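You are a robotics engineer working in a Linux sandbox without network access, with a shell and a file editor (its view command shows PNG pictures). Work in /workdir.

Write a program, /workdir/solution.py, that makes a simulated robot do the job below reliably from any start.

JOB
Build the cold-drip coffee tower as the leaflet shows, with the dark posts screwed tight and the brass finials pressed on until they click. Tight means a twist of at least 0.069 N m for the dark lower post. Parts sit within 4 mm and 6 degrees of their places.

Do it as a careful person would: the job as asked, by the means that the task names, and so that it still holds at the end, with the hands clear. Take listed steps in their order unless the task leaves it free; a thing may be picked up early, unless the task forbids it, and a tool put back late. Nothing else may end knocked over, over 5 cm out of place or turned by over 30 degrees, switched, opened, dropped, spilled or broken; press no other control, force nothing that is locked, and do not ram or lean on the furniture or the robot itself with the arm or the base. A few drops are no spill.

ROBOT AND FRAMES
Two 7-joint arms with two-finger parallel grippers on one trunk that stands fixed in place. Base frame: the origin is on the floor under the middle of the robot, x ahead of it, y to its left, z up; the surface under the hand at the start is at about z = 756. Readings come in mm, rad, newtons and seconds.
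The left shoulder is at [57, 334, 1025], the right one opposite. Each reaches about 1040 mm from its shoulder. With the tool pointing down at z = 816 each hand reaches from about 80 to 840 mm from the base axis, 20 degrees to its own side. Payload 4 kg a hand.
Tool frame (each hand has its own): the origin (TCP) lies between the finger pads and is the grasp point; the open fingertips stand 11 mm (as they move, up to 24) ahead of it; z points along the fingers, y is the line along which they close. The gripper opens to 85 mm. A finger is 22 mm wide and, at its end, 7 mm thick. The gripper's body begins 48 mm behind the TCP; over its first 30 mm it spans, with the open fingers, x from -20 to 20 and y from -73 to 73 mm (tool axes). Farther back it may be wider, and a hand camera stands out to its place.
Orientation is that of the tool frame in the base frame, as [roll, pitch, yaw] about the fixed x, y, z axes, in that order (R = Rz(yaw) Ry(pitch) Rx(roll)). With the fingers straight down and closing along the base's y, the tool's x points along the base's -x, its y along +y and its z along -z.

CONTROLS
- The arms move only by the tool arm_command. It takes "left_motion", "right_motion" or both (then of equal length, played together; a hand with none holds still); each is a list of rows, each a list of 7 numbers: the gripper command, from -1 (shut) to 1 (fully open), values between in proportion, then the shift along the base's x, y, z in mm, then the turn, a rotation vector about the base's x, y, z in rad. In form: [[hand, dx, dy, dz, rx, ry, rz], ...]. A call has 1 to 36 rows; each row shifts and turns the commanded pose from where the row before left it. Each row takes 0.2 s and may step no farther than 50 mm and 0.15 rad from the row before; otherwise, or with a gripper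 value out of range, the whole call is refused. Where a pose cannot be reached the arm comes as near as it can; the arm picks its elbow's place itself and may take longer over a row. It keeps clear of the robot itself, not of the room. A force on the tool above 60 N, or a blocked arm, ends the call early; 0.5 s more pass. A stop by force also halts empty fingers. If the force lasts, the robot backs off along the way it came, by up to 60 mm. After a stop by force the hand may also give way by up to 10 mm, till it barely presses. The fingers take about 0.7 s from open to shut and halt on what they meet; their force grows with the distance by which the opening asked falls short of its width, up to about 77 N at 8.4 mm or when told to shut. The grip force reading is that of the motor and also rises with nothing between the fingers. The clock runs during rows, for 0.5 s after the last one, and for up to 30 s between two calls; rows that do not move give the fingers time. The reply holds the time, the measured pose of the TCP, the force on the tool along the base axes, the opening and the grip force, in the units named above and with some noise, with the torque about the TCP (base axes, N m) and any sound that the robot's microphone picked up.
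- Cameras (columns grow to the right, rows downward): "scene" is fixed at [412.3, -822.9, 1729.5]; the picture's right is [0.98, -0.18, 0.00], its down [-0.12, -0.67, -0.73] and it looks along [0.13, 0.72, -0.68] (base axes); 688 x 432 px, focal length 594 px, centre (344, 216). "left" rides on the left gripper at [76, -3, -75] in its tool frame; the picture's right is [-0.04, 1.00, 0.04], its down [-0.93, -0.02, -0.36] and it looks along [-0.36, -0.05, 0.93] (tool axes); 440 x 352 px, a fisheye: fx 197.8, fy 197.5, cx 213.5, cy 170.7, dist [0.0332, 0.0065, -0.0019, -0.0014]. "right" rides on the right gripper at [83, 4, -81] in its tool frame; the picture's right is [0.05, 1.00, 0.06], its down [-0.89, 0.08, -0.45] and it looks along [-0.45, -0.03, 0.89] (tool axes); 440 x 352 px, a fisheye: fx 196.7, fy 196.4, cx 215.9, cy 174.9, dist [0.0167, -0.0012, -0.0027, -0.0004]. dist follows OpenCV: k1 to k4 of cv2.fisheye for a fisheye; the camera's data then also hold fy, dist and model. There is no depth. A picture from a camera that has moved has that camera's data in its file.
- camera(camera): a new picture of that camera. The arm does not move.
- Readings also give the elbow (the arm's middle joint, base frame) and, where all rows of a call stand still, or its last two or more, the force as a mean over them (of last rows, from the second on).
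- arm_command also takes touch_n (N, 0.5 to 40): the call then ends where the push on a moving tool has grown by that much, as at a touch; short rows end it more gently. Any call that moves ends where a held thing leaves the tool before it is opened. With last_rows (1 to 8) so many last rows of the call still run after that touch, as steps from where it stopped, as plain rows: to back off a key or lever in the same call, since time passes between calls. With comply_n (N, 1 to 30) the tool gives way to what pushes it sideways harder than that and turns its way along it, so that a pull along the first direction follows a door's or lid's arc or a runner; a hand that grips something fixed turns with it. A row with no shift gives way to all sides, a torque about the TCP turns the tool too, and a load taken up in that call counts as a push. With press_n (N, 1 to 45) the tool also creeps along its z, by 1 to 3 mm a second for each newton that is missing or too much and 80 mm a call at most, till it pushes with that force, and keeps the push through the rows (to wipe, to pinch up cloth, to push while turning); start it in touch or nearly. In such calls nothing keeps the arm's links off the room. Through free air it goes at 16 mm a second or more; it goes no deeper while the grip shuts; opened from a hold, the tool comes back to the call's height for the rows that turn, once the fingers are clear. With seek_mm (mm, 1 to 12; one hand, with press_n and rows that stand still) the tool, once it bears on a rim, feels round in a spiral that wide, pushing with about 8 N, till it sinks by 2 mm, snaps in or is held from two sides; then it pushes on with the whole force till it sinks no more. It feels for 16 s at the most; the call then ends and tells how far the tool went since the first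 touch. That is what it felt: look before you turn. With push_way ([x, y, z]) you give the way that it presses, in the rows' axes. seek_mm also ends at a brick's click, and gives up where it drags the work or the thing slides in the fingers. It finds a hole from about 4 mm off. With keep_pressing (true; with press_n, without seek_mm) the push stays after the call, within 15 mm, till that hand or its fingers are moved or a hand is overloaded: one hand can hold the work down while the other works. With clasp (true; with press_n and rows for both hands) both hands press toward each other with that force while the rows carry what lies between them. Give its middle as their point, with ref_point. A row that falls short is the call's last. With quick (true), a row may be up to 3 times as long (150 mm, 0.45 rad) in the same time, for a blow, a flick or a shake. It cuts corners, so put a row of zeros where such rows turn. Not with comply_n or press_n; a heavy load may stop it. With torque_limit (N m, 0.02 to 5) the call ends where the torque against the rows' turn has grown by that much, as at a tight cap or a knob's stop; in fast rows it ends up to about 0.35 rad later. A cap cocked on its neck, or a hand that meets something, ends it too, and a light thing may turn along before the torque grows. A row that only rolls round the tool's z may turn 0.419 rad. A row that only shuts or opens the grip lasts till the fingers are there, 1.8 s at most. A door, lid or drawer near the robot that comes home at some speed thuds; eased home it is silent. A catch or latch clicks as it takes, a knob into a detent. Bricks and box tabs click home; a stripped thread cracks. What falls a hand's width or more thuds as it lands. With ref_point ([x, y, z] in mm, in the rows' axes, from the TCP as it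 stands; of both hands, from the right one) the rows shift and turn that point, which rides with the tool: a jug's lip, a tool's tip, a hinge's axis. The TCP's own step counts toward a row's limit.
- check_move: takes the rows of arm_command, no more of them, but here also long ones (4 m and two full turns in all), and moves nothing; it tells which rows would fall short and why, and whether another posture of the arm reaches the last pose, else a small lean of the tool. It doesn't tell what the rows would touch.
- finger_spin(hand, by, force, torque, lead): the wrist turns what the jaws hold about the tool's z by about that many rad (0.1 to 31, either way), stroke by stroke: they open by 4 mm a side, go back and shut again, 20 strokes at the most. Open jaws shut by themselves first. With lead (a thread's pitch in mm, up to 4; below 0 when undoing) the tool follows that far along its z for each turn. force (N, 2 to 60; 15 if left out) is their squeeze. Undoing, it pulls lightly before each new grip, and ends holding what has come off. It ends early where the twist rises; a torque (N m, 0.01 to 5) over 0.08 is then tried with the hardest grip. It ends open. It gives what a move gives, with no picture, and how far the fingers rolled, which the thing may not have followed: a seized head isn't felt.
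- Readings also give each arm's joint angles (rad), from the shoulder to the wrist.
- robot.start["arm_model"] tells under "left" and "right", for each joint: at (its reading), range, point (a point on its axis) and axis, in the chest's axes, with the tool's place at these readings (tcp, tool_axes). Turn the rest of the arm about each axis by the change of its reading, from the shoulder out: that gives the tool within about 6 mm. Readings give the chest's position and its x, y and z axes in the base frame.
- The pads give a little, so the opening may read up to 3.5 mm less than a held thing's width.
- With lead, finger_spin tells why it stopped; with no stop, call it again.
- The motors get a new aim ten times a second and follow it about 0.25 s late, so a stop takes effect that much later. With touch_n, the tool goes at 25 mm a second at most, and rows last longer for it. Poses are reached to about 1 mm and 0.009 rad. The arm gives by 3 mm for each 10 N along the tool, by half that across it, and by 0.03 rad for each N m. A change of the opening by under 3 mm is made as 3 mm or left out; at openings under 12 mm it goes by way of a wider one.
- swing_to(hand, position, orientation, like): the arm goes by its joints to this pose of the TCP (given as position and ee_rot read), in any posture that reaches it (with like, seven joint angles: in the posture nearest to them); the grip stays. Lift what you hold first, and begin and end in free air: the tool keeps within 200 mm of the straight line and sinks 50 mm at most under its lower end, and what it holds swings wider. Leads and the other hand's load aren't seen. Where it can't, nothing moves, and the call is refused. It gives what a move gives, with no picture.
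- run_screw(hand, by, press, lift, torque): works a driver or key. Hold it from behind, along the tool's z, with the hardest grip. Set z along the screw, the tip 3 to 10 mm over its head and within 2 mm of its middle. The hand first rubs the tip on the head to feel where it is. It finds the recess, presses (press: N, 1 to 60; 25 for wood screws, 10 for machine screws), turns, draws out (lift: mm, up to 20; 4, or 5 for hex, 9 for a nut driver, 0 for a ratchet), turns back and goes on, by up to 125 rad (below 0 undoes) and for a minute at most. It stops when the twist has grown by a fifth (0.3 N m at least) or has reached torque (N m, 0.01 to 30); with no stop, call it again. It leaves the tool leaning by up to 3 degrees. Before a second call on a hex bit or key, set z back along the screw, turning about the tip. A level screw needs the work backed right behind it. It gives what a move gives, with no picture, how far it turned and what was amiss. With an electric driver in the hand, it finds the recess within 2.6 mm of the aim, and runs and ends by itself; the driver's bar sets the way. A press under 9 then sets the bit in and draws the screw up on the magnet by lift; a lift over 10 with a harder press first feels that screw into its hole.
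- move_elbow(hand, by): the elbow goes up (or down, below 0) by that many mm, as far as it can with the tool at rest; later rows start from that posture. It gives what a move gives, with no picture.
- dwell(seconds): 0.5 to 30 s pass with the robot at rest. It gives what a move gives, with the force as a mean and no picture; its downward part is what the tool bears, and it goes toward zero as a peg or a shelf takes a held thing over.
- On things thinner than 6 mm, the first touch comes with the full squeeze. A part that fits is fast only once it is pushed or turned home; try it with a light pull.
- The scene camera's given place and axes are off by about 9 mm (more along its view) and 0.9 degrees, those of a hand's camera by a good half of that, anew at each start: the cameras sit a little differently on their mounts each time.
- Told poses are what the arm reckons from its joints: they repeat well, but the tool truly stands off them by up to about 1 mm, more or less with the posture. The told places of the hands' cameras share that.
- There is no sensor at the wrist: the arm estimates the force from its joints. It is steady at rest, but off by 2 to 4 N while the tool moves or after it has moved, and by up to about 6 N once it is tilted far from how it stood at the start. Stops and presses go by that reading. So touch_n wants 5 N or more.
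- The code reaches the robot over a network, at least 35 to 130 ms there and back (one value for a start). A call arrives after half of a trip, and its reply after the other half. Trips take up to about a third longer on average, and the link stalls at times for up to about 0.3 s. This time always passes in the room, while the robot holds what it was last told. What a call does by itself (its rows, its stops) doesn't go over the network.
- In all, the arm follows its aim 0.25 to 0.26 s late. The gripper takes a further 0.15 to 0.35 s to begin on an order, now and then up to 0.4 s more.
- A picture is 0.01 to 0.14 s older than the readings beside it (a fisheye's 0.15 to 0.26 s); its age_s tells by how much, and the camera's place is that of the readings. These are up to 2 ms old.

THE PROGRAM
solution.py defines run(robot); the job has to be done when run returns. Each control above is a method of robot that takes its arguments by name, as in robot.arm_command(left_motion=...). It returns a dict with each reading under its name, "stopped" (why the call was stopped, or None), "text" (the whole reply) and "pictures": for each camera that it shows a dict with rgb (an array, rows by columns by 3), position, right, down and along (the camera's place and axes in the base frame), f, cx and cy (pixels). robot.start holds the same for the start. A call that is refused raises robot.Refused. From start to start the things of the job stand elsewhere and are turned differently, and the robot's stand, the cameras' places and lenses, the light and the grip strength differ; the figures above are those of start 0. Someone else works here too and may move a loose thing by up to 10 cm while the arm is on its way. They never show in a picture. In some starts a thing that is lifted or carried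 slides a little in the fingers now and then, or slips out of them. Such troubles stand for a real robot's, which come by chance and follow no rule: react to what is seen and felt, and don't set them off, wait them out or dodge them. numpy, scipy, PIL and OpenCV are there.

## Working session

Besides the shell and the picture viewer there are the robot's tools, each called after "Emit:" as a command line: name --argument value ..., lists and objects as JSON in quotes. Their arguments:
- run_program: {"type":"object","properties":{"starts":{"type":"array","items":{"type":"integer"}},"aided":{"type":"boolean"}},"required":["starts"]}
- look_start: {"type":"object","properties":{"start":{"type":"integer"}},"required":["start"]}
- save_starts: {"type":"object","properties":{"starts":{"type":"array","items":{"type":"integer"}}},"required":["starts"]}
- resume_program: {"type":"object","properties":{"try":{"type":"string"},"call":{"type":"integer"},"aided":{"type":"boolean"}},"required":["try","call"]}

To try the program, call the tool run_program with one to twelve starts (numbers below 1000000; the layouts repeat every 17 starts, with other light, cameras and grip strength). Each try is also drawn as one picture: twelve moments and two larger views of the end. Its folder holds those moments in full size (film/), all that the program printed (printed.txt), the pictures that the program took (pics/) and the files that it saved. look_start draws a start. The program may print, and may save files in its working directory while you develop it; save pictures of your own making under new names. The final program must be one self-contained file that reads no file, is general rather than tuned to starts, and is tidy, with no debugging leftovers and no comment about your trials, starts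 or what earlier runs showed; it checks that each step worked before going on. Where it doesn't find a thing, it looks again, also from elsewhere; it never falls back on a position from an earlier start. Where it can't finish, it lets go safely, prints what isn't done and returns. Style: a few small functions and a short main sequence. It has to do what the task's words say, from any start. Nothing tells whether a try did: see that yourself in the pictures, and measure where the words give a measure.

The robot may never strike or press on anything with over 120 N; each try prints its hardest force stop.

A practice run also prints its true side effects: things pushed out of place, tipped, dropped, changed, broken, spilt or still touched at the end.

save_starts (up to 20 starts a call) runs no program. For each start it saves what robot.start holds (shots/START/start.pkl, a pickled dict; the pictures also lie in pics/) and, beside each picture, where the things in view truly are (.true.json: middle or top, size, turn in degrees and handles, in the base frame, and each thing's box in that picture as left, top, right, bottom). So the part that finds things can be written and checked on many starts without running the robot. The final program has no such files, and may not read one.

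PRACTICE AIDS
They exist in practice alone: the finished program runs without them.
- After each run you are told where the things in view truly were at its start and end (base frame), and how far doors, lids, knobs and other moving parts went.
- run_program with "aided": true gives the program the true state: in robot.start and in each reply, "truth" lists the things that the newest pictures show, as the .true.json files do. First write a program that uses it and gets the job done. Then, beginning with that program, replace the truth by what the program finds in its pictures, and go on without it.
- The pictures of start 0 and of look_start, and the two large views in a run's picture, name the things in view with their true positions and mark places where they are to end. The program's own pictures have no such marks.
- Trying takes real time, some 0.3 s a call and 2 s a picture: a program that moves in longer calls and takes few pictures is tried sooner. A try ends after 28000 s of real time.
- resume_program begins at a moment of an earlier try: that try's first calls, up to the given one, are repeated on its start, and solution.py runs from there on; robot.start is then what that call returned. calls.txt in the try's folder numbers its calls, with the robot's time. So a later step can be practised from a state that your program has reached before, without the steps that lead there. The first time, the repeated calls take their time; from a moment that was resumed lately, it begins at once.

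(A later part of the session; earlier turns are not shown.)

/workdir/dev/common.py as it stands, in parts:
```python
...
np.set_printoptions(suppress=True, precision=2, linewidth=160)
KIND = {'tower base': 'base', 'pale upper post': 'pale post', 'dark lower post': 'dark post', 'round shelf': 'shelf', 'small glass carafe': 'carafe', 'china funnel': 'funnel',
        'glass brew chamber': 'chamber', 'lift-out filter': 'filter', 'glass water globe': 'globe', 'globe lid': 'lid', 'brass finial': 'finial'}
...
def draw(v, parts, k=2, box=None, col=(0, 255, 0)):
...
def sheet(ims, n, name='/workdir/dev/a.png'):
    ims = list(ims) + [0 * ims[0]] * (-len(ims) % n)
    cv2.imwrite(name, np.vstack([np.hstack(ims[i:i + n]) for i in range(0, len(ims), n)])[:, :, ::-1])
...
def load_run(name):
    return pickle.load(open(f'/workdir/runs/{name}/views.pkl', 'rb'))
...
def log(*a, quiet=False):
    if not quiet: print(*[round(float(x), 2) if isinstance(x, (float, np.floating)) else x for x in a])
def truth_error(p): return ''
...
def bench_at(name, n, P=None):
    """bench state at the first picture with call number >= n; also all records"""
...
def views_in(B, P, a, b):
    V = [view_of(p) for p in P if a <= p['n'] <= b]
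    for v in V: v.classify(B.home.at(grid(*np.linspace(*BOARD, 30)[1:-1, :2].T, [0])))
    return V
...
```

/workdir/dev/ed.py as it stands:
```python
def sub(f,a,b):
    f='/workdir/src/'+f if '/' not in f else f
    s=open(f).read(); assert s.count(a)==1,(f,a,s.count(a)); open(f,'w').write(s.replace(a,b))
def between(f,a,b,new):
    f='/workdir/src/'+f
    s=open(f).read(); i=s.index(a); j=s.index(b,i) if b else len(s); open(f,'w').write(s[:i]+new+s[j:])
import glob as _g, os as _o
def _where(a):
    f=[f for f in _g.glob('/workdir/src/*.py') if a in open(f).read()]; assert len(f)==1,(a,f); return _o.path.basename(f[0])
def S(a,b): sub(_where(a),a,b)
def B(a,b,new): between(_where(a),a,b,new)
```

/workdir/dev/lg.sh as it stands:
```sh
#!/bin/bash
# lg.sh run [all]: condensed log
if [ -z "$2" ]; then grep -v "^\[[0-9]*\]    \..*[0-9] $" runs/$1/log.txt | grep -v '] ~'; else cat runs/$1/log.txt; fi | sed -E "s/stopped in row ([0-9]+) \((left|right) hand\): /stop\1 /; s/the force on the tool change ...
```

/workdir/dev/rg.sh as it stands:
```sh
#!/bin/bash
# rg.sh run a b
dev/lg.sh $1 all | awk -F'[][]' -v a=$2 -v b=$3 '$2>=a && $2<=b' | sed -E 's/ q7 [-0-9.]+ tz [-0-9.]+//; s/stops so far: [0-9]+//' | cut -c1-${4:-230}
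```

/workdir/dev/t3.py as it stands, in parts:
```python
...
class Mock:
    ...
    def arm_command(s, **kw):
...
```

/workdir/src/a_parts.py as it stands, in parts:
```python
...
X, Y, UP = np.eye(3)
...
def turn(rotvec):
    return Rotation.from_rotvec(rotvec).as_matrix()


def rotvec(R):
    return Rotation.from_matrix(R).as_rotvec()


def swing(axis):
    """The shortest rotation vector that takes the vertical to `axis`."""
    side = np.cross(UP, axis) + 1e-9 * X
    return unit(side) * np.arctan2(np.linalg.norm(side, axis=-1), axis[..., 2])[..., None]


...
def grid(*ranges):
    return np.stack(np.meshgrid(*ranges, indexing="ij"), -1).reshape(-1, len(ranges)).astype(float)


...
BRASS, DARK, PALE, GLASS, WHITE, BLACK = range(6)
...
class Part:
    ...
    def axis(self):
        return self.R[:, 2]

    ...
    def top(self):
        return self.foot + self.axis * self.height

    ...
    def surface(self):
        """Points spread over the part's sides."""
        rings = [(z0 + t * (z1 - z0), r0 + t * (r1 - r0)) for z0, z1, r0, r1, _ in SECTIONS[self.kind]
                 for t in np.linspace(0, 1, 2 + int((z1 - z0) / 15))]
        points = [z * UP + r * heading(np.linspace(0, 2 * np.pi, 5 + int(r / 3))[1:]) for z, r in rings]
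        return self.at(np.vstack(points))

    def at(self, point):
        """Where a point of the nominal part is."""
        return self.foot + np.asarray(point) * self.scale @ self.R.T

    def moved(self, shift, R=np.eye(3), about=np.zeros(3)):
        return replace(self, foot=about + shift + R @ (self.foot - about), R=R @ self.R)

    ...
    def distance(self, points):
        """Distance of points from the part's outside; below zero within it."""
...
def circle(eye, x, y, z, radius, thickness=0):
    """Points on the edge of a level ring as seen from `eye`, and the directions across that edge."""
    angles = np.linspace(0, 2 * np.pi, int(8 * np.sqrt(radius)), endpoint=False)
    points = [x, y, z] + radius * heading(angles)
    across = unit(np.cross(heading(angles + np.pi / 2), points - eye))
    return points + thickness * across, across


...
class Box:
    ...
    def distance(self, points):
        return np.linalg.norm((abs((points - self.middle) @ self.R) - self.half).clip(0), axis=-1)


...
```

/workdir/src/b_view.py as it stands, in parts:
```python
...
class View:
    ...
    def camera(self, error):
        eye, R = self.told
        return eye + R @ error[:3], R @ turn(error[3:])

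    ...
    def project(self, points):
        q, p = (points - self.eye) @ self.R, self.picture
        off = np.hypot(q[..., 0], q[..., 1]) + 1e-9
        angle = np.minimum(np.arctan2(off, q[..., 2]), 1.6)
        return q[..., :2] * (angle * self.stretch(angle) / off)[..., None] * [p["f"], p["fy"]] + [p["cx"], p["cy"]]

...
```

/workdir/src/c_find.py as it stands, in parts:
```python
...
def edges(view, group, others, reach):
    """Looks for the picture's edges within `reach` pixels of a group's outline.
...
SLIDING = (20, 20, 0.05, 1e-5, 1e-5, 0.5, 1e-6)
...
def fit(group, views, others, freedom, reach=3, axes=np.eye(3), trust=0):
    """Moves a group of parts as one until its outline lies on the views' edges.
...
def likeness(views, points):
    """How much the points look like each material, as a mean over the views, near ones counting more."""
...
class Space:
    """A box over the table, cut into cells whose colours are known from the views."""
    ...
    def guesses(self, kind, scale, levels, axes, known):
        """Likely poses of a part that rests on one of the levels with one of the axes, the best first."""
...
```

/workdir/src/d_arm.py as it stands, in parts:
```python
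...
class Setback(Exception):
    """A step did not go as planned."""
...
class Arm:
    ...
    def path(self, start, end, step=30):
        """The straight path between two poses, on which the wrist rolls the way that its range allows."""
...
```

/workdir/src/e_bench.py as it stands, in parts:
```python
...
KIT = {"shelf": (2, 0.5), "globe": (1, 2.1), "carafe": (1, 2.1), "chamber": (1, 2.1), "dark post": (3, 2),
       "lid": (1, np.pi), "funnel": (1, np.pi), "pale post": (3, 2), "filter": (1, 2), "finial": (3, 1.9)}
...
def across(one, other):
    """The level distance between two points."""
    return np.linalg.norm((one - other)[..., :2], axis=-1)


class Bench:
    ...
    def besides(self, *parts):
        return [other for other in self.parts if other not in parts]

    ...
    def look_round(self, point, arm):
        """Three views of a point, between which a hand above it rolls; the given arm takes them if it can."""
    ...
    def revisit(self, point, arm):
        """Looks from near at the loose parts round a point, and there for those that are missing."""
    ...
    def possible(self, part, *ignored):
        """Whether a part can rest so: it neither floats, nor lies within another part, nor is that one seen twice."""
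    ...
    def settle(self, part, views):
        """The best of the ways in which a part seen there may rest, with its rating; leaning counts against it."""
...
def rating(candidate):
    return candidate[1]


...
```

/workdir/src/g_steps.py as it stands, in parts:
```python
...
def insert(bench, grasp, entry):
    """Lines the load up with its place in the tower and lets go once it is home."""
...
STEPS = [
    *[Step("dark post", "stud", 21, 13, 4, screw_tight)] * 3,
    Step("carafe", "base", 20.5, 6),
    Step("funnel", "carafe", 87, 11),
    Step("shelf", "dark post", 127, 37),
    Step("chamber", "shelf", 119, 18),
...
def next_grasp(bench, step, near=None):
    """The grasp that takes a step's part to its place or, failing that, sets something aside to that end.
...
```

```bash
cd /workdir && dev/rg.sh 024_start67 212 272 | cut -c1-200 | grep -v '1[0-9]r g[0-9]* t'; echo; dev/rg.sh 024_start60 418 462 | cut -c1-200 | grep -v '1[0-9]r g[0-9]* t'; dev/rg.sh 024_start64 608 616 | cut -c1-250
```

```text
[212] . r 3r g37 t975 [ 549.3 -136.8 881.7] F [ 1.6 -1.5 -1.8] w 44.5 43.0 
[213] . r 13r g37 {touch_n: 7} t978 [ 549.4 -136.9 870.9] F [ 2.2 -1.2 -1.1] w 44.5 43.1 ["stop11 TOUCH"]
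[213] gap [ 0.3 -0.2 0.7]
[214] . r 1r g57 t979 [ 549.5 -136.8 871. ] F [ 1.9 -0.6 1.7] w 56.9 0.0 
[215] . r 8r g57 t981 [ 549.1 -137. 951.1] F [ 1.5 -1.1 0.6] w 56.9 0.1 
[221] tower [ 0.1 -0.1 -0. ] 0.16 0.61 T?
[221] placed [ 1. -0.4 0.9] [-0.1 0.1] 1.44 0.74 T?
[227] ~ revisit lid [ 0.2 -0.5 0. ] 0.68 T?
[227] ~ revisit funnel [0. 0. 0.] 0.72 T?
[227] ~ revisit finial [0.7 0.2 0. ] 0.74 T?
[227] == funnel right 1.3 tilt 0.0 [ 578.1 -503.7 766.7] [ 549.4 -136.8 853.6]
[228] . r 23r g63 t1012 [ 578. -504.7 821.4] F [ 1.1 -1.1 1.1] w 64.0 0.0 
[229] seen [ 0. -0.8 -0. ] 0.57 T?
[230] . r 7r g63 {touch_n: 8} t1015 [ 578.1 -504.4 796.2] F [ 2.7 -1.9 0.6] w 64.0 0.1 
[231] . r 1r g43 t1016 [ 578. -504.3 796.3] F [ 2. -2.6 0.4] w 51.1 42.6 
[232] load [-0.5 -0.3 -0.4] [0, 0, 0] 0.58 T?
[235] seat [-0.2 -0.1 -0. ] -0.19 0.6 T?
[235] load [0, 0, -1] [0, 0, 0] 0.52 T?
[236] . r 3r g43 t1025 [ 549.4 -136.7 899.1] F [ 1.4 -2. 1.1] w 51.1 42.5 
[237] . r 16r g43 {touch_n: 7} t1029 [ 549.6 -136.7 883.8] F [ 0.2 -1.5 1.1] w 51.1 42.6 ["stop14 TOUCH"]
[237] gap [0.6 0.1 0.6]
[238] . r 1r g63 t1030 [ 549.6 -136.3 883.7] F [1.5 0. 1.9] w 64.0 0.1 
[239] . r 8r g63 t1032 [ 549.3 -136.9 948.9] F [ 2.1 -0.5 0.1] w 64.0 0.1 
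[245] tower [-0.2 -0. -0. ] -0.06 0.53 T?
[245] placed [-1.5 -2.5 6.5] [ 4.9 -0.6] 7.6 0.48 T?
[245] SETBACK it does not sit in its place
[246] . r 1r g63 t1045 [ 548.3 -136.9 975.1] F [ 1.8 -1.2 1.3] w 64.0 0.0 
[247] . r 2r g63 t1046 [ 548.3 -136.9 975.1] F [ 1.8 -1.3 1.4] w 64.0 0.0 
[248] . move_e r {by: 150} t1048 [ 548. -136.6 974.4] F [ 2.2 -1. 0.9] w 64.0 0.0 
[249] . r 3r g63 t1049 [ 548.2 -136.6 974.4] F [ 2.2 -0.9 1. ] w 64.0 0.2 
[254] tower [-0.1 -0.1 -0. ] 0.1 0.59 T?
[255] . r 3r g63 t1059 [ 547.8 -136.7 951.2] F [ 1.6 -1.5 1.8] w 64.0 0.0 
[260] revisit funnel [-0.9 -0.9 8.3] 0.33 T?
[261] . r 3r g63 t1072 [ 547.4 -138.9 956.5] F [ 2.6 -0.4 0.3] w 64.0 0.2 
[266] revisit funnel [-3.8 -0.8 1.3] 0.32 T?
[266] == funnel right 1.93 tilt 0.0 [ 544.5 -138.5 863.2] [ 549.1 -136.9 853.6]
[268] seen [-0.4 0.6 0. ] 0.23 T?
[269] . r 7r g63 {touch_n: 8} t1089 [ 549.6 -142.4 895.7] F [ 2.1 -1.5 1.3] w 64.0 0.0 
[270] . r 1r g43 t1090 [ 549.9 -142.9 896.3] F [ 1.3 -1.9 1.9] w 43.3 0.4 
[270] SETBACK the fingers did not close on it
[271] . r 1r g63 t1092 [ 549.5 -141.9 896.1] F [ 2.2 -1.3 1.9] w 64.4 0.1 
[272] . r 8r g63 t1094 [ 549.6 -142.4 951.5] F [ 1.3 -0.9 0.2] w 64.0 0.1 

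[418] . l 1r g72 t1416 [ 571.2 75. 1029.7] F [-1.3 -1.6 0.9] w 72.0 0.1 
[419] . l 7r g72 t1418 [ 571.4 75.8 1065. ] F [-0.4 -2.3 -0.8] w 72.0 0.1 
[420] . move_e l {by: 150} t1419 [ 571.5 75.7 1064.8] F [-0.6 -0.9 -0.1] w 72.0 0.1 
[421] . l 6r g72 t1421 [ 613.8 55.3 1079.3] F [-0.1 -0.9 1.1] w 72.0 0.0 
[426] tower [0.2 0.2 0. ] -24.48 0.5 T?
[426] placed [ 0.2 -0.3 0.8] [-0. 0.2] 0.91 0.57 T?
[427] . l 26r g72 t1464 [ 214.9 641. 1179.8] F [ 0.6 -1.5 0.1] w 72.0 0.1 
[428] . swing_ l t1467 [ 215. 640.5 1180. ] F [-0.7 -1.2 -0.2] w 72.0 0.1 
[429] . r 24r g30 t1472 [ 659.1 -245.9 955.4] F [-1. -0.6 -1.1] w 29.5 0.1 
[434] ~ revisit lid [ 0.2 -0.2 0. ] 0.72 T?
[434] ~ revisit finial [-0. -0. -0.] 0.78 T?
[434] ~ revisit finial [-0.2 0.8 -0. ] 0.78 T?
[434] == finial right 3.34 tilt 0.0 [ 658.7 -246.3 768.7] [ 565.8 14.5 1028.2]
[435] . r 33r g33 t1489 [ 659.3 -247.8 823.1] F [-1.1 1.4 -1.8] w 32.3 0.1 
[436] seen [-0.3 0.2 0. ] 0.63 T?
[437] . r 7r g33 {touch_n: 8} t1491 [ 658.6 -246. 794.9] F [-0.4 0.6 1.3] w 32.3 0.0 
[438] . r 1r g13 t1493 [ 658.6 -246. 795. ] F [-0.4 0.6 1.4] w 19.6 58.7 
[439] load [-0.3 -0.3 0.1] [0, 0, 0] 0.46 T?
[442] seat [-0. -0.9 0. ] -0.01 0.52 T?
[442] load [0, 0, 2] [0, 0, 0] 0.35 T?
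[443] . r 3r g13 t1501 [ 565.7 13.4 1066.7] F [-0.7 0.3 -0.3] w 19.6 58.4 
[444] . r 14r g13 {touch_n: 7} t1504 [ 565.9 13.8 1052.6] F [-0.9 -0.6 0. ] w 19.6 59.0 ["stop14 TOUCH"]
[444] gap [ 0.1 0.1 -1.9]
[445] . r 1r g33 t1505 [ 565.6 14.1 1052.4] F [-1.9 1.1 -0.9] w 32.3 0.0 
[446] . r 7r g33 t1507 [ 565.7 13.6 1092.3] F [ 0.3 -0.1 -1.2] w 32.8 0.1 
[447] . r 7r g33 t1510 [ 603.3 47.3 1096.6] F [0.8 1.4 0.8] w 32.8 0.2 
[452] tower [ 0.1 0.2 -0. ] 0.07 0.53 T?
[452] placed [-0.1 -0.3 -2.2] [ 0.1 -0.1] 2.23 0.7 T?
[453] . r 31r g0 t1525 [ 565.3 14.9 1083.5] F [-1.1 0.1 -0.2] w 0.0 60.4 
[454] . r 10r g0 {touch_n: 7} t1528 [ 564.6 15.3 1073.8] F [-1.4 0.7 5.3] w 0.0 65.7 
[455] . r 10r g0 {press_n: 14} t1530 [ 563.3 14.9 1072.1] F [-4.9 -0.9 13.4] w 0.0 60.3 
[456] . r 10r g0 {press_n: 24} t1533 [ 561.9 15.3 1070.9] F [-6. -1.3 23.2] w 0.0 65.5 
[457] . r 10r g0 {press_n: 34} t1535 [ 561.7 15.6 1070.3] F [-9. -3. 33.8] w 0.0 65.8 
[458] . r 10r g0 {press_n: 45} t1538 [ 560.9 15.9 1069.9] F [-11.1 -2.6 45.1] w 0.0 65.6 
[459] . r 1r g32 t1541 [ 561.7 15.6 1073.5] F [-1.2 0.4 -1.1] w 32.1 0.1 [heard: thud]
[460] . r 6r g32 t1542 [ 565.7 14.8 1053.7] F [-0.9 -0.7 0. ] w 32.1 0.0 [heard: thud, thud]
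[460] SETBACK a finial did not click
[461] . r 1r g32 t1543 [ 565.7 14.7 1053.6] F [-0.9 -0.8 0. ] w 32.1 0.1 
[462] . r 7r g32 t1545 [ 564.8 15.2 1092.6] F [-0.5 1.1 -1.3] w 32.1 0.1 
[608] ~ revisit globe [-0.3 -0.1 0. ] 0.74 T?
[608] == globe left 0.27 tilt 15.0 [675.5 341.2 773. ] [ 490. 36.3 1015.8]
[609] . l 28r g64 t1826 [674.2 339.7 892.7] F [ 0.4 -1. -0.7] w 64.0 0.1 
[610] seen [-0.2 -0.1 0. ] 0.53 T?
[611] . l 7r g64 {touch_n: 8} t1828 [674.1 339.3 868.8] F [ 2.3 -0.9 0.3] w 64.0 0.0 
[612] . l 1r g44 t1830 [674. 339.4 869.3] F [ 2.3 -0.9 0.5] w 52.1 82.4 
[613] load [0.5 0.1 1.3] [0, 0, 0] 0.57 T?
[614] . l 11r g44 t1833 [ 674.1 339.3 1036.2] F [ 1. -1.1 -1.2] w 41.2 0.1 [heard: thud, stop11 the held thing left the tool; the commanded pose is now the measured one]
[614] SETBACK stop11 the held thing left the tool; the commanded pose is now the measured one
[615] . l 1r g64 t1834 [ 674.5 339.3 1036.3] F [ 0.4 -0.1 -1.6] w 64.0 0.1 [heard: thud]
[616] . l 7r g64 t1836 [ 673.7 340.1 1071.9] F [ 1.9 -1.5 -3.8] w 64.0 0.0 [heard: thud, thud, thud, thud]
```

```bash
cd /workdir/dev && cat > q67.py <<'E'
from common import *
ims = []
B, P = bench_at('024_start67', 245)
part = B.built[-1]; print(part, B.built[-2])
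V = views_in(B, P, 235, 245) + views_in(B, P, 250, 254) + views_in(B, P, 268, 268)
ims += [draw(v, [part], 3, (part.at(5*UP), 150)) for v in V]
sheet(ims, 4)
for p in P:
    if p['n'] in (235, 241): print(p['position'], p['rot'])
for q in B.built: print(q.kind, q.foot)
E
python q67.py; cd ..; dev/rg.sh 024_start67 238 241 | cut -c1-200
```

```text
Part(kind='funnel', foot=array([ 549.44, -136.76,  853.57]), R=array([[ 0.98,  0.17,  0.  ],
       [-0.17,  0.98, -0.  ],
       [-0.  ,  0.  ,  1.  ]]), scale=np.float64(0.9994402586458023)) Part(kind='carafe', foot=array([ 549.44, -136.76,  787.11]), R=array([[ 0.98,  0.17,  0.  ],
       [-0.17,  0.98, -0.  ],
       [-0.  ,  0.  ,  1.  ]]), scale=np.float64(0.9994402586458023))
[549.8, -136.5, 913.8] [3.141, -0.002, -0.354]
[548.4, -136.7, 974.9] [3.14, 0.003, -1.623]
base [ 548.85 -136.5   766.62]
stud [ 610.06 -147.36  787.61]
stud [527.65 -78.07 787.61]
stud [ 508.85 -184.08  787.61]
dark post [ 508.81 -184.26  787.61]
dark post [527.65 -78.05 787.61]
dark post [ 610.38 -147.21  787.61]
carafe [ 549.44 -136.76  787.11]
funnel [ 549.44 -136.76  853.57]
[238] . r 1r g63 t1030 [ 549.6 -136.3 883.7] F [1.5 0. 1.9] w 64.0 0.1 
[239] . r 8r g63 t1032 [ 549.3 -136.9 948.9] F [ 2.1 -0.5 0.1] w 64.0 0.1 
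[240] . r 11r g63 t1035 [ 548.4 -136.7 974.9] F [ 3.2 -1.4 0.3] w 64.0 0.0 
```

View /workdir/dev/a.png

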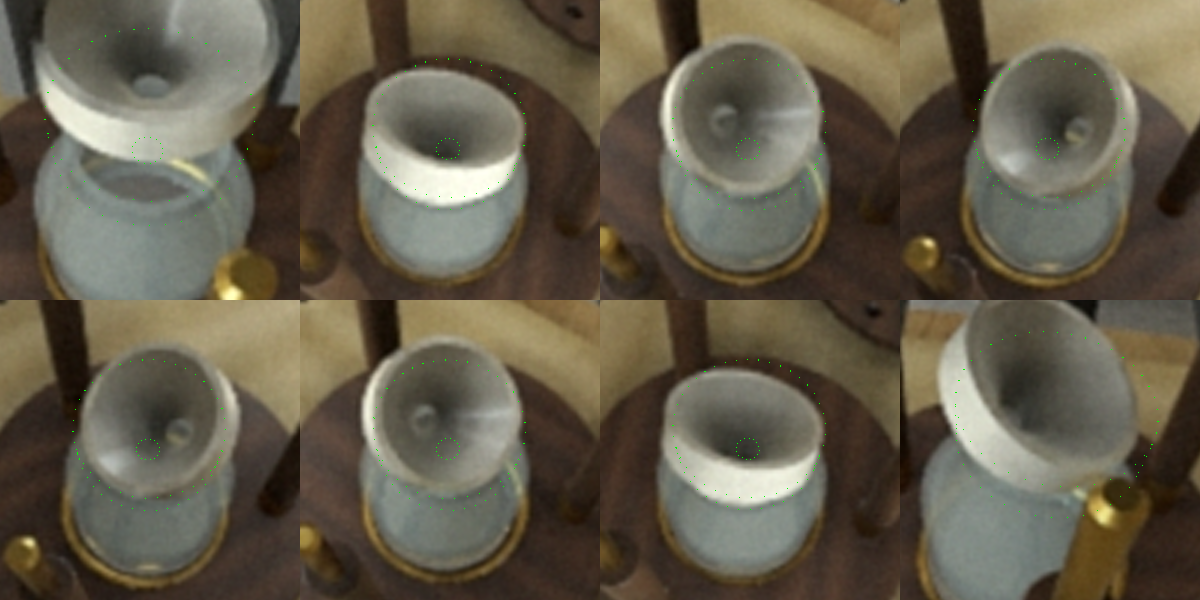

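```bash
cd /workdir && sed -n 234,241p runs/024_start67/calls.txt | cut -c1-200; cat > solution.py <<'E'
def run(robot):
    robot.camera(camera="right")
    g = 63.5 / 42.5 - 1
    r = robot.arm_command(right_motion=[[g, 0, 0, 0, 0, 0, 0]])
    print(r["right_position"], r["right_width"], r["right_force"])
    robot.camera(camera="right")
    for k in range(4):
        r = robot.arm_command(right_motion=[[g, 0, 0, 5, 0, 0, 0]])
        print(r["right_position"], r["right_width"], r["right_force"])
        robot.camera(camera="right")
E
```

```text
234 1023.8 s arm_command
235 1023.9 s camera
236 1025.4 s arm_command
237 1028.9 s arm_command
238 1030.1 s arm_command
239 1032.3 s arm_command
240 1035.2 s arm_command
241 1035.4 s camera
```

Emit:
resume_program --try "024_start67" --call 237 --aided true

```text
start 67: the program ran to its end; ended at 1035 s after 11 calls; force stops 0; side effects: the hand isn't clear of tower funnel; picture: runs/025_start67/film.png
truly, at the start (base frame, mm): tower base middle [549.0, -137.0, 784.0], turned -101.0 degrees; pale upper post middle [494.0, -291.0, 831.0], turned -101.0 degrees; pale upper post middle [471.0, -336.0, 831.0], turned -100.0 degrees; pale upper post middle [485.0, -409.0, 831.0], turned 169.0 degrees; round shelf middle [672.0, 23.0, 783.0], turned -101.0 degrees; round shelf middle [553.0, 175.0, 783.0], turned 72.0 degrees; small glass carafe middle [489.0, 30.0, 806.0], turned -101.0 degrees; china funnel middle [578.0, -504.0, 779.0], turned -137.0 degrees; glass brew chamber middle [672.0, -237.0, 807.0], turned -125.0 degrees; lift-out filter middle [560.0, -339.0, 813.0], turned -175.0 degrees; glass water globe middle [735.0, 164.0, 812.0], turned -101.0 degrees; globe lid middle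 [628.0, -422.0, 781.0], turned 10.0 degrees; dark lower post middle [420.0, -276.0, 839.0], turned -101.0 degrees; brass finial middle [514.0, -508.0, 779.0], turned 32.0 degrees; dark lower post middle [405.0, -356.0, 839.0], turned -52.0 degrees; brass finial middle [356.0, -331.0, 765.0], turned 83.0 degrees
truly, at the end (base frame, mm): tower base middle [549.0, -137.0, 784.0], turned -100.0 degrees; pale upper post middle [495.0, -290.0, 831.0], turned -101.0 degrees; pale upper post middle [472.0, -336.0, 831.0], turned -100.0 degrees; pale upper post middle [485.0, -409.0, 831.0], turned 169.0 degrees; round shelf middle [672.0, 23.0, 783.0], turned -101.0 degrees; round shelf middle [554.0, 176.0, 783.0], turned 72.0 degrees; small glass carafe middle [549.0, -137.0, 827.0], turned -12.0 degrees; china funnel middle [550.0, -136.0, 866.0], turned -134.0 degrees; glass brew chamber middle [672.0, -237.0, 807.0], turned -125.0 degrees; lift-out filter middle [560.0, -339.0, 813.0], turned -175.0 degrees; glass water globe middle [735.0, 164.0, 812.0], turned -101.0 degrees; globe lid middle [628.0, -422.0, 781.0], turned 10.0 degrees; dark lower post middle [509.0, -184.0, 860.0], turned 38.0 degrees; brass finial middle [514.0, -507.0, 779.0], turned 32.0 degrees; dark lower post middle [528.0, -78.0, 860.0], turned -33.0 degrees; brass finial middle [356.0, -331.0, 765.0], turned 83.0 degrees
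[549.5, -136.4, 883.7] 64.0 [1.1, 0.4, 0.7]
[549.8, -136.2, 889.4] 64.0 [1.9, -1.2, 0.1]
[549.1, -136.4, 894.1] 64.0 [1.6, -1.0, 0.6]
[549.2, -136.9, 898.6] 64.0 [2.3, 0.0, 1.5]
[549.1, -136.7, 903.6] 64.0 [1.8, -0.3, 0.4]
```

```bash
cd /workdir && cat > solution.py <<'E'
def show(r):
    print([(t["centre"], t["tilt"]) for t in r.get("truth", []) if "funnel" in t["name"]])
def run(robot):
    show(robot.camera(camera="right"))
    g = 63.5 / 42.5 - 1
    for k in range(3):
        r = robot.arm_command(right_motion=[[g, 0, 0, 5, 0, 0, 0]])
        show(robot.camera(camera="right"))
E
```

```text
(no output)
```

Emit:
resume_program --try "024_start67" --call 238 --aided true

```text
start 67: the program ran to its end; ended at 1033 s after 7 calls; force stops 0; side effects: the hand isn't clear of tower funnel; picture: runs/026_start67/film.png
truly, at the start (base frame, mm): tower base middle [549.0, -137.0, 784.0], turned -101.0 degrees; pale upper post middle [494.0, -291.0, 831.0], turned -101.0 degrees; pale upper post middle [471.0, -336.0, 831.0], turned -100.0 degrees; pale upper post middle [485.0, -409.0, 831.0], turned 169.0 degrees; round shelf middle [672.0, 23.0, 783.0], turned -101.0 degrees; round shelf middle [553.0, 175.0, 783.0], turned 72.0 degrees; small glass carafe middle [489.0, 30.0, 806.0], turned -101.0 degrees; china funnel middle [578.0, -504.0, 779.0], turned -137.0 degrees; glass brew chamber middle [672.0, -237.0, 807.0], turned -125.0 degrees; lift-out filter middle [560.0, -339.0, 813.0], turned -175.0 degrees; glass water globe middle [735.0, 164.0, 812.0], turned -101.0 degrees; globe lid middle [628.0, -422.0, 781.0], turned 10.0 degrees; dark lower post middle [420.0, -276.0, 839.0], turned -101.0 degrees; brass finial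 middle [514.0, -508.0, 779.0], turned 32.0 degrees; dark lower post middle [405.0, -356.0, 839.0], turned -52.0 degrees; brass finial middle [356.0, -331.0, 765.0], turned 83.0 degrees
truly, at the end (base frame, mm): tower base middle [549.0, -137.0, 784.0], turned -100.0 degrees; pale upper post middle [495.0, -290.0, 831.0], turned -101.0 degrees; pale upper post middle [472.0, -336.0, 831.0], turned -100.0 degrees; pale upper post middle [485.0, -409.0, 831.0], turned 169.0 degrees; round shelf middle [672.0, 23.0, 783.0], turned -101.0 degrees; round shelf middle [554.0, 176.0, 783.0], turned 72.0 degrees; small glass carafe middle [549.0, -138.0, 827.0], turned -12.0 degrees; china funnel middle [548.0, -138.0, 866.0], turned -136.0 degrees; glass brew chamber middle [672.0, -237.0, 807.0], turned -125.0 degrees; lift-out filter middle [560.0, -339.0, 813.0], turned -175.0 degrees; glass water globe middle [735.0, 164.0, 812.0], turned -101.0 degrees; globe lid middle [628.0, -422.0, 781.0], turned 10.0 degrees; dark lower post middle [509.0, -184.0, 860.0], turned 38.0 degrees; brass finial middle [514.0, -507.0, 779.0], turned 32.0 degrees; dark lower post middle [528.0, -78.0, 860.0], turned -33.0 degrees; brass finial middle [356.0, -331.0, 765.0], turned 83.0 degrees
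[([548.0, -143.0, 869.0], 1)]
[([548.0, -143.0, 872.0], 6)]
[([547.0, -143.0, 875.0], 11)]
[([548.0, -138.0, 866.0], 0)]
```

```bash
cd /workdir/dev && cat > q60.py <<'E'
from common import *
B, P = bench_at('024_start60', 426)
V = views_in(B, P, 421, 426)
foot = B.built[0].foot
for a in np.radians([0, -9, -24.5, 24, 45]):
    g = [part.moved(0, turn(a * UP), foot) for part in B.built]
    b, s = fit(g, V, B.loose, SLIDING, 5)
    print(round(np.degrees(a)), np.degrees(rotvec(b[0].R @ B.built[0].R.T)[2]).round(1), round(s, 3), [(p.kind[:6], round(fit([p], V, [q for q in b if q is not p], (1e-3,)*3+(1e-5,)*4, 1)[1], 2)) for p in b if p.kind in ('pale post', 'shelf', 'dark post')])
b, s = fit(B.built, V, B.loose, SLIDING, 5)
def drawv(v, parts, k=2):
    im = cv2.resize(v.picture['rgb'], None, fx=k, fy=k, interpolation=cv2.INTER_CUBIC)
    pts, sl, off, sure = edges(v, parts, B.loose, 1.5)
    for u, w in zip(v.project(pts), sure / (1 + (off / 1.1) ** 4)):
        cv2.circle(im, tuple(int(x) for x in np.round((u + .5) * k - .5)), 1, (int(255 * (1 - w)), int(255 * w), 0), -1)
    return im[::-1, ::-1][100:600, 190:690].copy()
sheet([drawv(v, b) for v in V], 3)
E
python q60.py | sed 's/np.float[0-9]*//g'
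```

```text
0 -0.5 0.5 [('dark p', (0.0)), ('dark p', (0.0)), ('dark p', (0.0)), ('shelf', (0.31)), ('pale p', (0.29)), ('pale p', (0.25)), ('pale p', (0.3)), ('shelf', (0.54))]
-9 -8.7 0.446 [('dark p', (0.0)), ('dark p', (0.0)), ('dark p', (0.0)), ('shelf', (0.33)), ('pale p', (0.14)), ('pale p', (0.12)), ('pale p', (0.12)), ('shelf', (0.49))]
-24 -24.2 0.5 [('dark p', (0.0)), ('dark p', (0.0)), ('dark p', (0.0)), ('shelf', (0.33)), ('pale p', (0.12)), ('pale p', (0.05)), ('pale p', (0.13)), ('shelf', (0.54))]
24 24.2 0.425 [('dark p', (0.0)), ('dark p', (0.0)), ('dark p', (0.0)), ('shelf', (0.33)), ('pale p', (0.09)), ('pale p', (0.06)), ('pale p', (0.11)), ('shelf', (0.47))]
45 45.7 0.424 [('dark p', (0.0)), ('dark p', (0.0)), ('dark p', (0.0)), ('shelf', (0.34)), ('pale p', (0.07)), ('pale p', (0.08)), ('pale p', (0.11)), ('shelf', (0.47))]
```

View /workdir/dev/a.png

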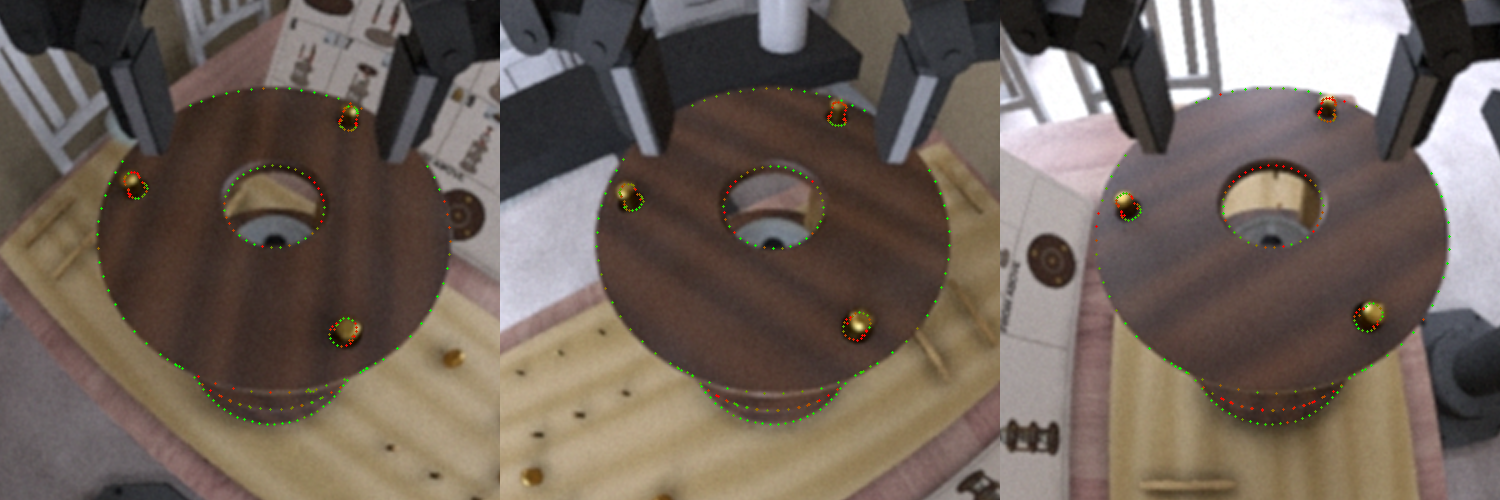

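```bash
cd /workdir/dev && cat > t6.py <<'E'
from common import *
import re, multiprocessing as mp
def tips(tower): return np.array([p.top - 2 * UP for p in tower if p.radius < 12][-3:])
def tips2(tower):
    c = [p for p in tower if p.radius < 12 and p.kind != 'filter']
    return np.array([p.top - 2 * UP for p in c if not any(across(q.foot, p.foot) < 20 and q.top[2] > p.top[2] for q in c)])
def one(name):
    P = load_run(name); out = []
    for l in open(f'/workdir/runs/{name}/log.txt'):
        m = re.match(r'\[(\d+)\]\s+tower', l)
        if not m: continue
        n = int(m.group(1)); B, _ = bench_at(name, n, P)
        ns = [p['n'] for p in P if p['n'] <= n][-3:]
        V = views_in(B, P, ns[0], n)
        b, s = fit(B.built, V, B.loose, SLIDING, 5)
        T = tips2(b); foot = b[0].foot
        A = np.radians(np.arange(-60, 61, 2))
        L = likeness(V, foot + (T - foot) @ turn(np.outer(A, UP)).transpose(0, 2, 1))[..., BRASS].mean(1)
        out.append((name, n, len(b), b[-1].kind, s, L[30], L[abs(A) > 0.16].max()))
    return out
if __name__ == '__main__':
    names = [d.split('/')[-2] for a in sys.argv[1:] for d in sorted(glob.glob(f'/workdir/runs/{a}*/views.pkl'))]
    with mp.Pool(2) as p: R = sum(p.map(one, names), [])
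    pickle.dump(R, open('t6.pkl', 'wb'))
    for k in sorted({r[2] for r in R}):
        a = np.array([r[4:] for r in R if r[2] == k])
        print(k, [r[3] for r in R if r[2] == k][0], len(a), 'sup', np.percentile(a[:, 0], [0, 10, 50]), 'true', np.percentile(a[:, 1], [0, 5, 50]), 'wrong', np.percentile(a[:, 2], [50, 95, 100]), 'margin', np.percentile(a[:, 1] - a[:, 2], [0, 5, 50]))
E
OMP_NUM_THREADS=1 timeout 570 python t6.py 023 024
```

```text
5 dark post 48 sup [0.63 0.67 0.7 ] true [0.48 0.53 0.86] wrong [0.11 0.18 0.18] margin [0.41 0.48 0.74]
6 dark post 48 sup [0.61 0.63 0.66] true [0.7  0.74 0.9 ] wrong [0.13 0.22 0.26] margin [0.55 0.61 0.73]
7 dark post 49 sup [0.6  0.62 0.66] true [0.9  0.92 0.93] wrong [0.18 0.32 0.46] margin [0.49 0.62 0.75]
8 carafe 33 sup [0.58 0.59 0.63] true [0.91 0.91 0.94] wrong [0.13 0.33 0.45] margin [0.49 0.61 0.79]
9 funnel 45 sup [0.53 0.6  0.65] true [0.88 0.91 0.95] wrong [0.21 0.36 0.47] margin [0.48 0.59 0.73]
10 shelf 24 sup [0.18 0.49 0.55] true [0.26 0.83 0.94] wrong [0.13 0.18 0.43] margin [-0.17  0.69  0.82]
11 chamber 30 sup [0.48 0.52 0.56] true [0.72 0.81 0.93] wrong [0.08 0.16 0.17] margin [0.62 0.7  0.85]
12 filter 23 sup [0.49 0.55 0.59] true [0.83 0.84 0.92] wrong [0.08 0.13 0.16] margin [0.74 0.75 0.84]
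13 pale post 22 sup [0.55 0.58 0.62] true [0.82 0.84 0.93] wrong [0.1  0.18 0.2 ] margin [0.62 0.69 0.83]
14 pale post 22 sup [0.56 0.59 0.64] true [0.86 0.89 0.93] wrong [0.12 0.23 0.24] margin [0.66 0.67 0.81]
15 pale post 34 sup [0.57 0.59 0.63] true [0.88 0.91 0.93] wrong [0.17 0.23 0.26] margin [0.65 0.69 0.77]
16 shelf 25 sup [0.46 0.49 0.53] true [0.83 0.87 0.94] wrong [0.04 0.05 0.08] margin [0.8  0.83 0.9 ]
17 finial 54 sup [0.45 0.54 0.58] true [0.03 0.77 0.93] wrong [0.18 0.2  0.64] margin [-0.62  0.66  0.75]
18 finial 41 sup [0.48 0.53 0.59] true [0.88 0.91 0.93] wrong [0.29 0.35 0.35] margin [0.57 0.58 0.63]
19 finial 47 sup [0.47 0.52 0.59] true [0.91 0.93 0.93] wrong [0.44 0.58 0.61] margin [0.33 0.36 0.48]
20 globe 19 sup [0.52 0.53 0.58] true [0.71 0.77 0.87] wrong [0.34 0.35 0.35] margin [0.36 0.43 0.54]
21 lid 19 sup [0.49 0.57 0.61] true [0.74 0.76 0.84] wrong [0.36 0.43 0.47] margin [0.27 0.39 0.51]
```

```bash
cd /workdir && cat dev/resume.py dev/build.sh; grep -n "def follow_tower" -A22 src/e_bench.py
```

```text
# resume.py run n first_step inserted [count]: solution.py that goes on from the state at the first picture >= n
from common import *
import base64, subprocess
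name,n,first,ins=sys.argv[1],*map(int,sys.argv[2:5]); count=int(sys.argv[5]) if sys.argv[5:] else 99
B,P=bench_at(name,n); p=[p for p in P if p['n']>=n][0]
lens={q['side']:(np.array(q['picture']['position'])-q['position'])@Rotation.from_euler('xyz',q['rot']).as_matrix() for q in P}
def plain(x): return {k:plain(v) for k,v in x.items()} if isinstance(x,dict) else [plain(v) for v in x] if isinstance(x,(list,tuple)) else np.asarray(x).tolist() if isinstance(x,(np.ndarray,np.generic)) else x
D=plain(dict(S=p['state'],home=B.home.__dict__,risers=B.risers,lens=lens,side=p['side'],rest={a.side:a.rest[0] for a in B.arms}))
open('/tmp/res.py','w').write(f'''
_D = {D!r}
def _part(d): return Part(d['kind'], np.array(d['foot']), np.array(d['R']), d['scale'])
def _run(robot):
    robot.start['pictures'] = {{k: dict(position=np.zeros(3), along=X) for k in ('scene', 'left', 'right')}}
    bench = Bench(robot); S = _D['S']
    for a in bench.arms: a.lens = np.array(_D['lens'][a.side]); a.camera_error = np.array(S['error'][a.side]); a.rest = np.array(_D['rest'][a.side]), a.rest[1]; a.grip = a.opening = min(85, max(a.width, 30))
    if _D['side'] == 'right': bench.arms.reverse()
    bench.home, bench.table, bench.risers = _part(_D['home']), S['table'], list(map(np.array, _D['risers']))
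    bench.built, bench.loose = list(map(_part, S['built'])), list(map(_part, S['loose']))
    for f in S['fixed']: b = Box.__new__(Box); b.__dict__ = {{k: np.array(v) for k, v in f.items()}}; bench.fixed.append(_part(f) if 'kind' in f else b)
    bench.arms[0].clicks = sum(p.kind == 'finial' for p in bench.built) - ({ins} and bench.built[-1].kind == 'finial')
    try:
        for k, step in enumerate(STEPS[{first}:][:{count}]):
            bench.grasps, bench.inserted = [], bool({ins}) and k == 0
            persist(bench, add_part, step)
    except Setback as s: print('NOT DONE', s)
    withdraw(bench)
''')
subprocess.run(['/workdir/dev/build.sh','/tmp/res.py'])
#!/bin/bash
# build.sh        -> solution.py with logging wrapper; build.sh final -> clean
cd /workdir
if [ "$1" = final ]; then cat src/*.py | grep -v '#DBG' > solution.py; else cat src/*.py dev/wrap.py $1 > solution.py; fi
python -m py_compile solution.py && wc -l solution.py
200:    def follow_tower(self, arm):
201-        """Looks where the tower stands now, as it slides and turns easily; gives the views."""
202-        views = self.look_round(self.summit, arm)
203-        finds, foot = [fit(self.built, views, self.loose, SLIDING, 5)], self.built[0].foot
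204-        if rating(finds[0]) < 0.52:
205-            moves = list(grid([-9, 0, 9], [-9, 0, 9], [-0.12, 0, 0.12]))
206-            space = Space(views, foot - [220, 220, 10], foot + [220, 220, 40])
207-            for base in itertools.islice(space.guesses("base", self.home.scale, foot[2:], UP[None], self.loose), 2):
208-                moves += [(*(base.foot - foot)[:2], angle) for angle in np.arange(-1.05, 1, 0.15)]
209-            for x, y, angle in moves:
210-                guess = [part.moved(x * X + y * Y, turn(angle * UP), foot) for part in self.built]
211-                finds.append(fit(guess, views, self.loose, SLIDING, 5))
212-        built, support = max(finds, key=rating)
213-        log("tower", built[0].foot - self.built[0].foot, np.degrees(rotvec(built[0].R @ self.built[0].R.T))[2], support, truth_error(built[0]))  #DBG
214-        if support < 0.3:
215-            raise Setback("the tower does not look as it should")
216-        self.built = built
217-        return views
218-
219-    def revisit(self, point, arm):
220-        """Looks from near at the loose parts round a point, and there for those that are missing."""
221-        low, high = BOARD * self.home.scale * 0.85
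222-        above_board = self.home.foot + self.home.R @ np.clip((point - self.home.foot) @ self.home.R, low, high)
```

```bash
cd /workdir && python - <<'E'
import sys; sys.path.insert(0,'/workdir/dev')
from ed import *
B('''    def follow_tower(self, arm):''','''    def revisit(self''','''    def fit_tower(self, views, shift, angle):
        """Fits the tower from a guess at its move; rates that by its edges and by the brass tips of its corners."""
        guess = [part.moved(shift, turn(angle * UP), self.built[0].foot) for part in self.built]
        tower, support = fit(guess, views, self.loose, SLIDING, 5)
        tips = np.array([[part.top for part in tower if across(part.foot, stud.foot) < 10][-1] for stud in tower[1:4]])
        return tower, 0.75 * support + 0.25 * likeness(views, tips - 2 * UP)[:, BRASS].mean()

    def follow_tower(self, arm):
        """Looks where the tower stands now, as it slides and turns easily; gives the views."""
        views, foot = self.look_round(self.summit, arm), self.built[0].foot
        finds = [self.fit_tower(views, 0, 0)]
        if rating(finds[0]) < 0.56:
            space = Space(views, foot - [220, 220, 10], foot + [220, 220, 40])
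            bases = itertools.islice(space.guesses("base", self.home.scale, foot[2:], UP[None], self.loose), 2)
            moves = [*itertools.product(grid([-9, 0, 9], [-9, 0, 9], [0]), [-0.12, 0, 0.12]),
                     *itertools.product([0, *(base.foot - foot for base in bases)], np.arange(-1.05, 1, 0.15))]
            finds += [self.fit_tower(views, *move) for move in moves]
        built, score = max(finds, key=rating)
        log("tower", built[0].foot - self.built[0].foot, np.degrees(rotvec(built[0].R @ self.built[0].R.T))[2], score, truth_error(built[0]))  #DBG
        if score < 0.33:
            raise Setback("the tower does not look as it should")
        self.built = built
        return views

''')
B('''    def possible(self, part, *ignored):''','''    def settle(self''','''    def possible(self, part, *ignored):
        """Whether a part can rest so: it neither floats, nor lies within a solid part, nor is another seen twice."""
        others = self.besides(*ignored)
        solids = [other for other in others if other in self.loose or other.kind not in NESTS.get(part.kind, ())]
        outer = min(other.distance(part.surface()).min() for other in others)
        inner = min(other.distance(0.7 * part.surface() + 0.3 * part.middle).min() for other in solids)
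        apart = min(np.linalg.norm(other.middle - part.middle) / min(other.radius, part.radius) for other in solids)
        return (inner > -1 and apart > 0.5 and (outer < 5 or self.table - 4 < part.lowest < self.home.foot[2] + 16)
                and part.axis[2] > np.cos(KIT[part.kind][1]) - 0.1)

''')
S('''# The corners of the kit's board''','''# The hollow parts of the tower into which a part reaches.
NESTS = {"funnel": ["carafe"], "chamber": ["shelf"], "filter": ["chamber", "shelf"], "globe": ["shelf"],
         "lid": ["globe"]}
# The corners of the kit's board''')
E
cd dev; cat > q67b.py <<'E'
from common import *
B, P = bench_at('024_start67', 245)
part = B.built.pop(); B.loose.append(part)
V = views_in(B, P, 256, 260)
seen, s = B.settle(part, V); print(seen.middle, np.degrees(swing(seen.axis)), s)
B.loose[-1] = seen
g = next_grasp(B, STEPS[4]); print(g.cost, g.arm.side, g.pick, g.put, g.goal)
sheet([draw(v, [seen], 3, (part.at(5*UP), 150)) for v in V], 3)
for name, n in (('024_start60', 426), ('024_start60', 452), ('024_start68', 283)):
    B, P = bench_at(name, n); V = views_in(B, P, n - 4, n); B.look_round = lambda *a: V; B.follow_tower(None)
E
python q67b.py
```

```text
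[ 546.51 -140.37  872.98] [-25.43   9.34   0.  ] 0.3826076983597691
2.7641068873442327 right (array([ 546.79, -138.12,  884.89]), array([[ 0.46,  0.88,  0.08],
       [ 0.89, -0.46,  0.02],
       [ 0.05,  0.07, -1.  ]])) (array([ 548.25, -133.48,  877.57]), array([[ 0.3 , -0.94,  0.17],
       [-0.81, -0.34, -0.47],
       [ 0.5 ,  0.  , -0.87]])) Part(kind='funnel', foot=array([ 549.44, -136.76,  853.57]), R=array([[ 0.98,  0.17,  0.  ],
       [-0.17,  0.98, -0.  ],
       [-0.  ,  0.  ,  1.  ]]), scale=np.float64(0.9994402586458023))
tower [0.17 0.14 0.03] -0.5 0.61 
tower [0.01 0.16 0.  ] 24.08 0.59 
tower [-1.94  8.18  0.02] 4.61 0.67 
```

View /workdir/dev/a.png

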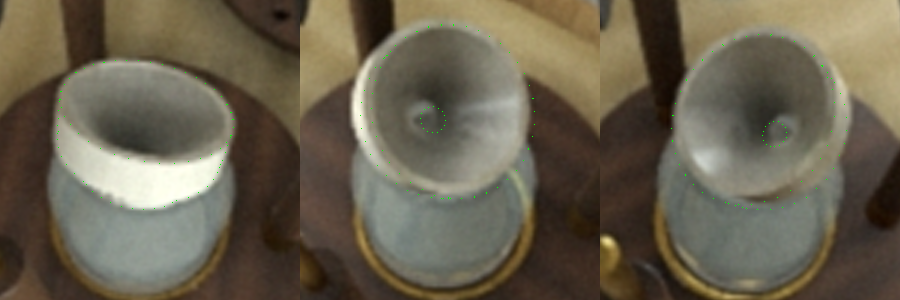

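```bash
cd /workdir/dev && python resume.py 024_start67 245 4 1 2
```

```text
1701 solution.py
```

Emit:
resume_program --try "024_start67" --call 240 --aided true

```text
start 67: the program ran to its end; ended at 1232 s after 89 calls; force stops 0; side effects: none; picture: runs/027_start67/film.png
truly, at the start (base frame, mm): tower base middle [549.0, -137.0, 784.0], turned -101.0 degrees; pale upper post middle [494.0, -291.0, 831.0], turned -101.0 degrees; pale upper post middle [471.0, -336.0, 831.0], turned -100.0 degrees; pale upper post middle [485.0, -409.0, 831.0], turned 169.0 degrees; round shelf middle [672.0, 23.0, 783.0], turned -101.0 degrees; round shelf middle [553.0, 175.0, 783.0], turned 72.0 degrees; small glass carafe middle [489.0, 30.0, 806.0], turned -101.0 degrees; china funnel middle [578.0, -504.0, 779.0], turned -137.0 degrees; glass brew chamber middle [672.0, -237.0, 807.0], turned -125.0 degrees; lift-out filter middle [560.0, -339.0, 813.0], turned -175.0 degrees; glass water globe middle [735.0, 164.0, 812.0], turned -101.0 degrees; globe lid middle [628.0, -422.0, 781.0], turned 10.0 degrees; dark lower post middle [420.0, -276.0, 839.0], turned -101.0 degrees; brass finial middle [514.0, -508.0, 779.0], turned 32.0 degrees; dark lower post middle [405.0, -356.0, 839.0], turned -52.0 degrees; brass finial middle [356.0, -331.0, 765.0], turned 83.0 degrees
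truly, at the end (base frame, mm): tower base middle [549.0, -136.0, 784.0], turned -98.0 degrees; pale upper post middle [495.0, -290.0, 831.0], turned -101.0 degrees; pale upper post middle [472.0, -336.0, 831.0], turned -100.0 degrees; pale upper post middle [485.0, -409.0, 831.0], turned 169.0 degrees; round shelf middle [672.0, 23.0, 783.0], turned -101.0 degrees; round shelf middle [550.0, -136.0, 899.0], turned -98.0 degrees; small glass carafe middle [550.0, -137.0, 827.0], turned -10.0 degrees; china funnel middle [550.0, -136.0, 866.0], turned 123.0 degrees; glass brew chamber middle [672.0, -237.0, 807.0], turned -125.0 degrees; lift-out filter middle [560.0, -339.0, 813.0], turned -175.0 degrees; glass water globe middle [735.0, 164.0, 812.0], turned -101.0 degrees; globe lid middle [629.0, -422.0, 781.0], turned 10.0 degrees; dark lower post middle [511.0, -185.0, 860.0], turned 40.0 degrees; brass finial middle [514.0, -507.0, 779.0], turned 32.0 degrees; dark lower post middle [526.0, -78.0, 860.0], turned -30.0 degrees; brass finial middle [356.0, -331.0, 765.0], turned 83.0 degrees
```

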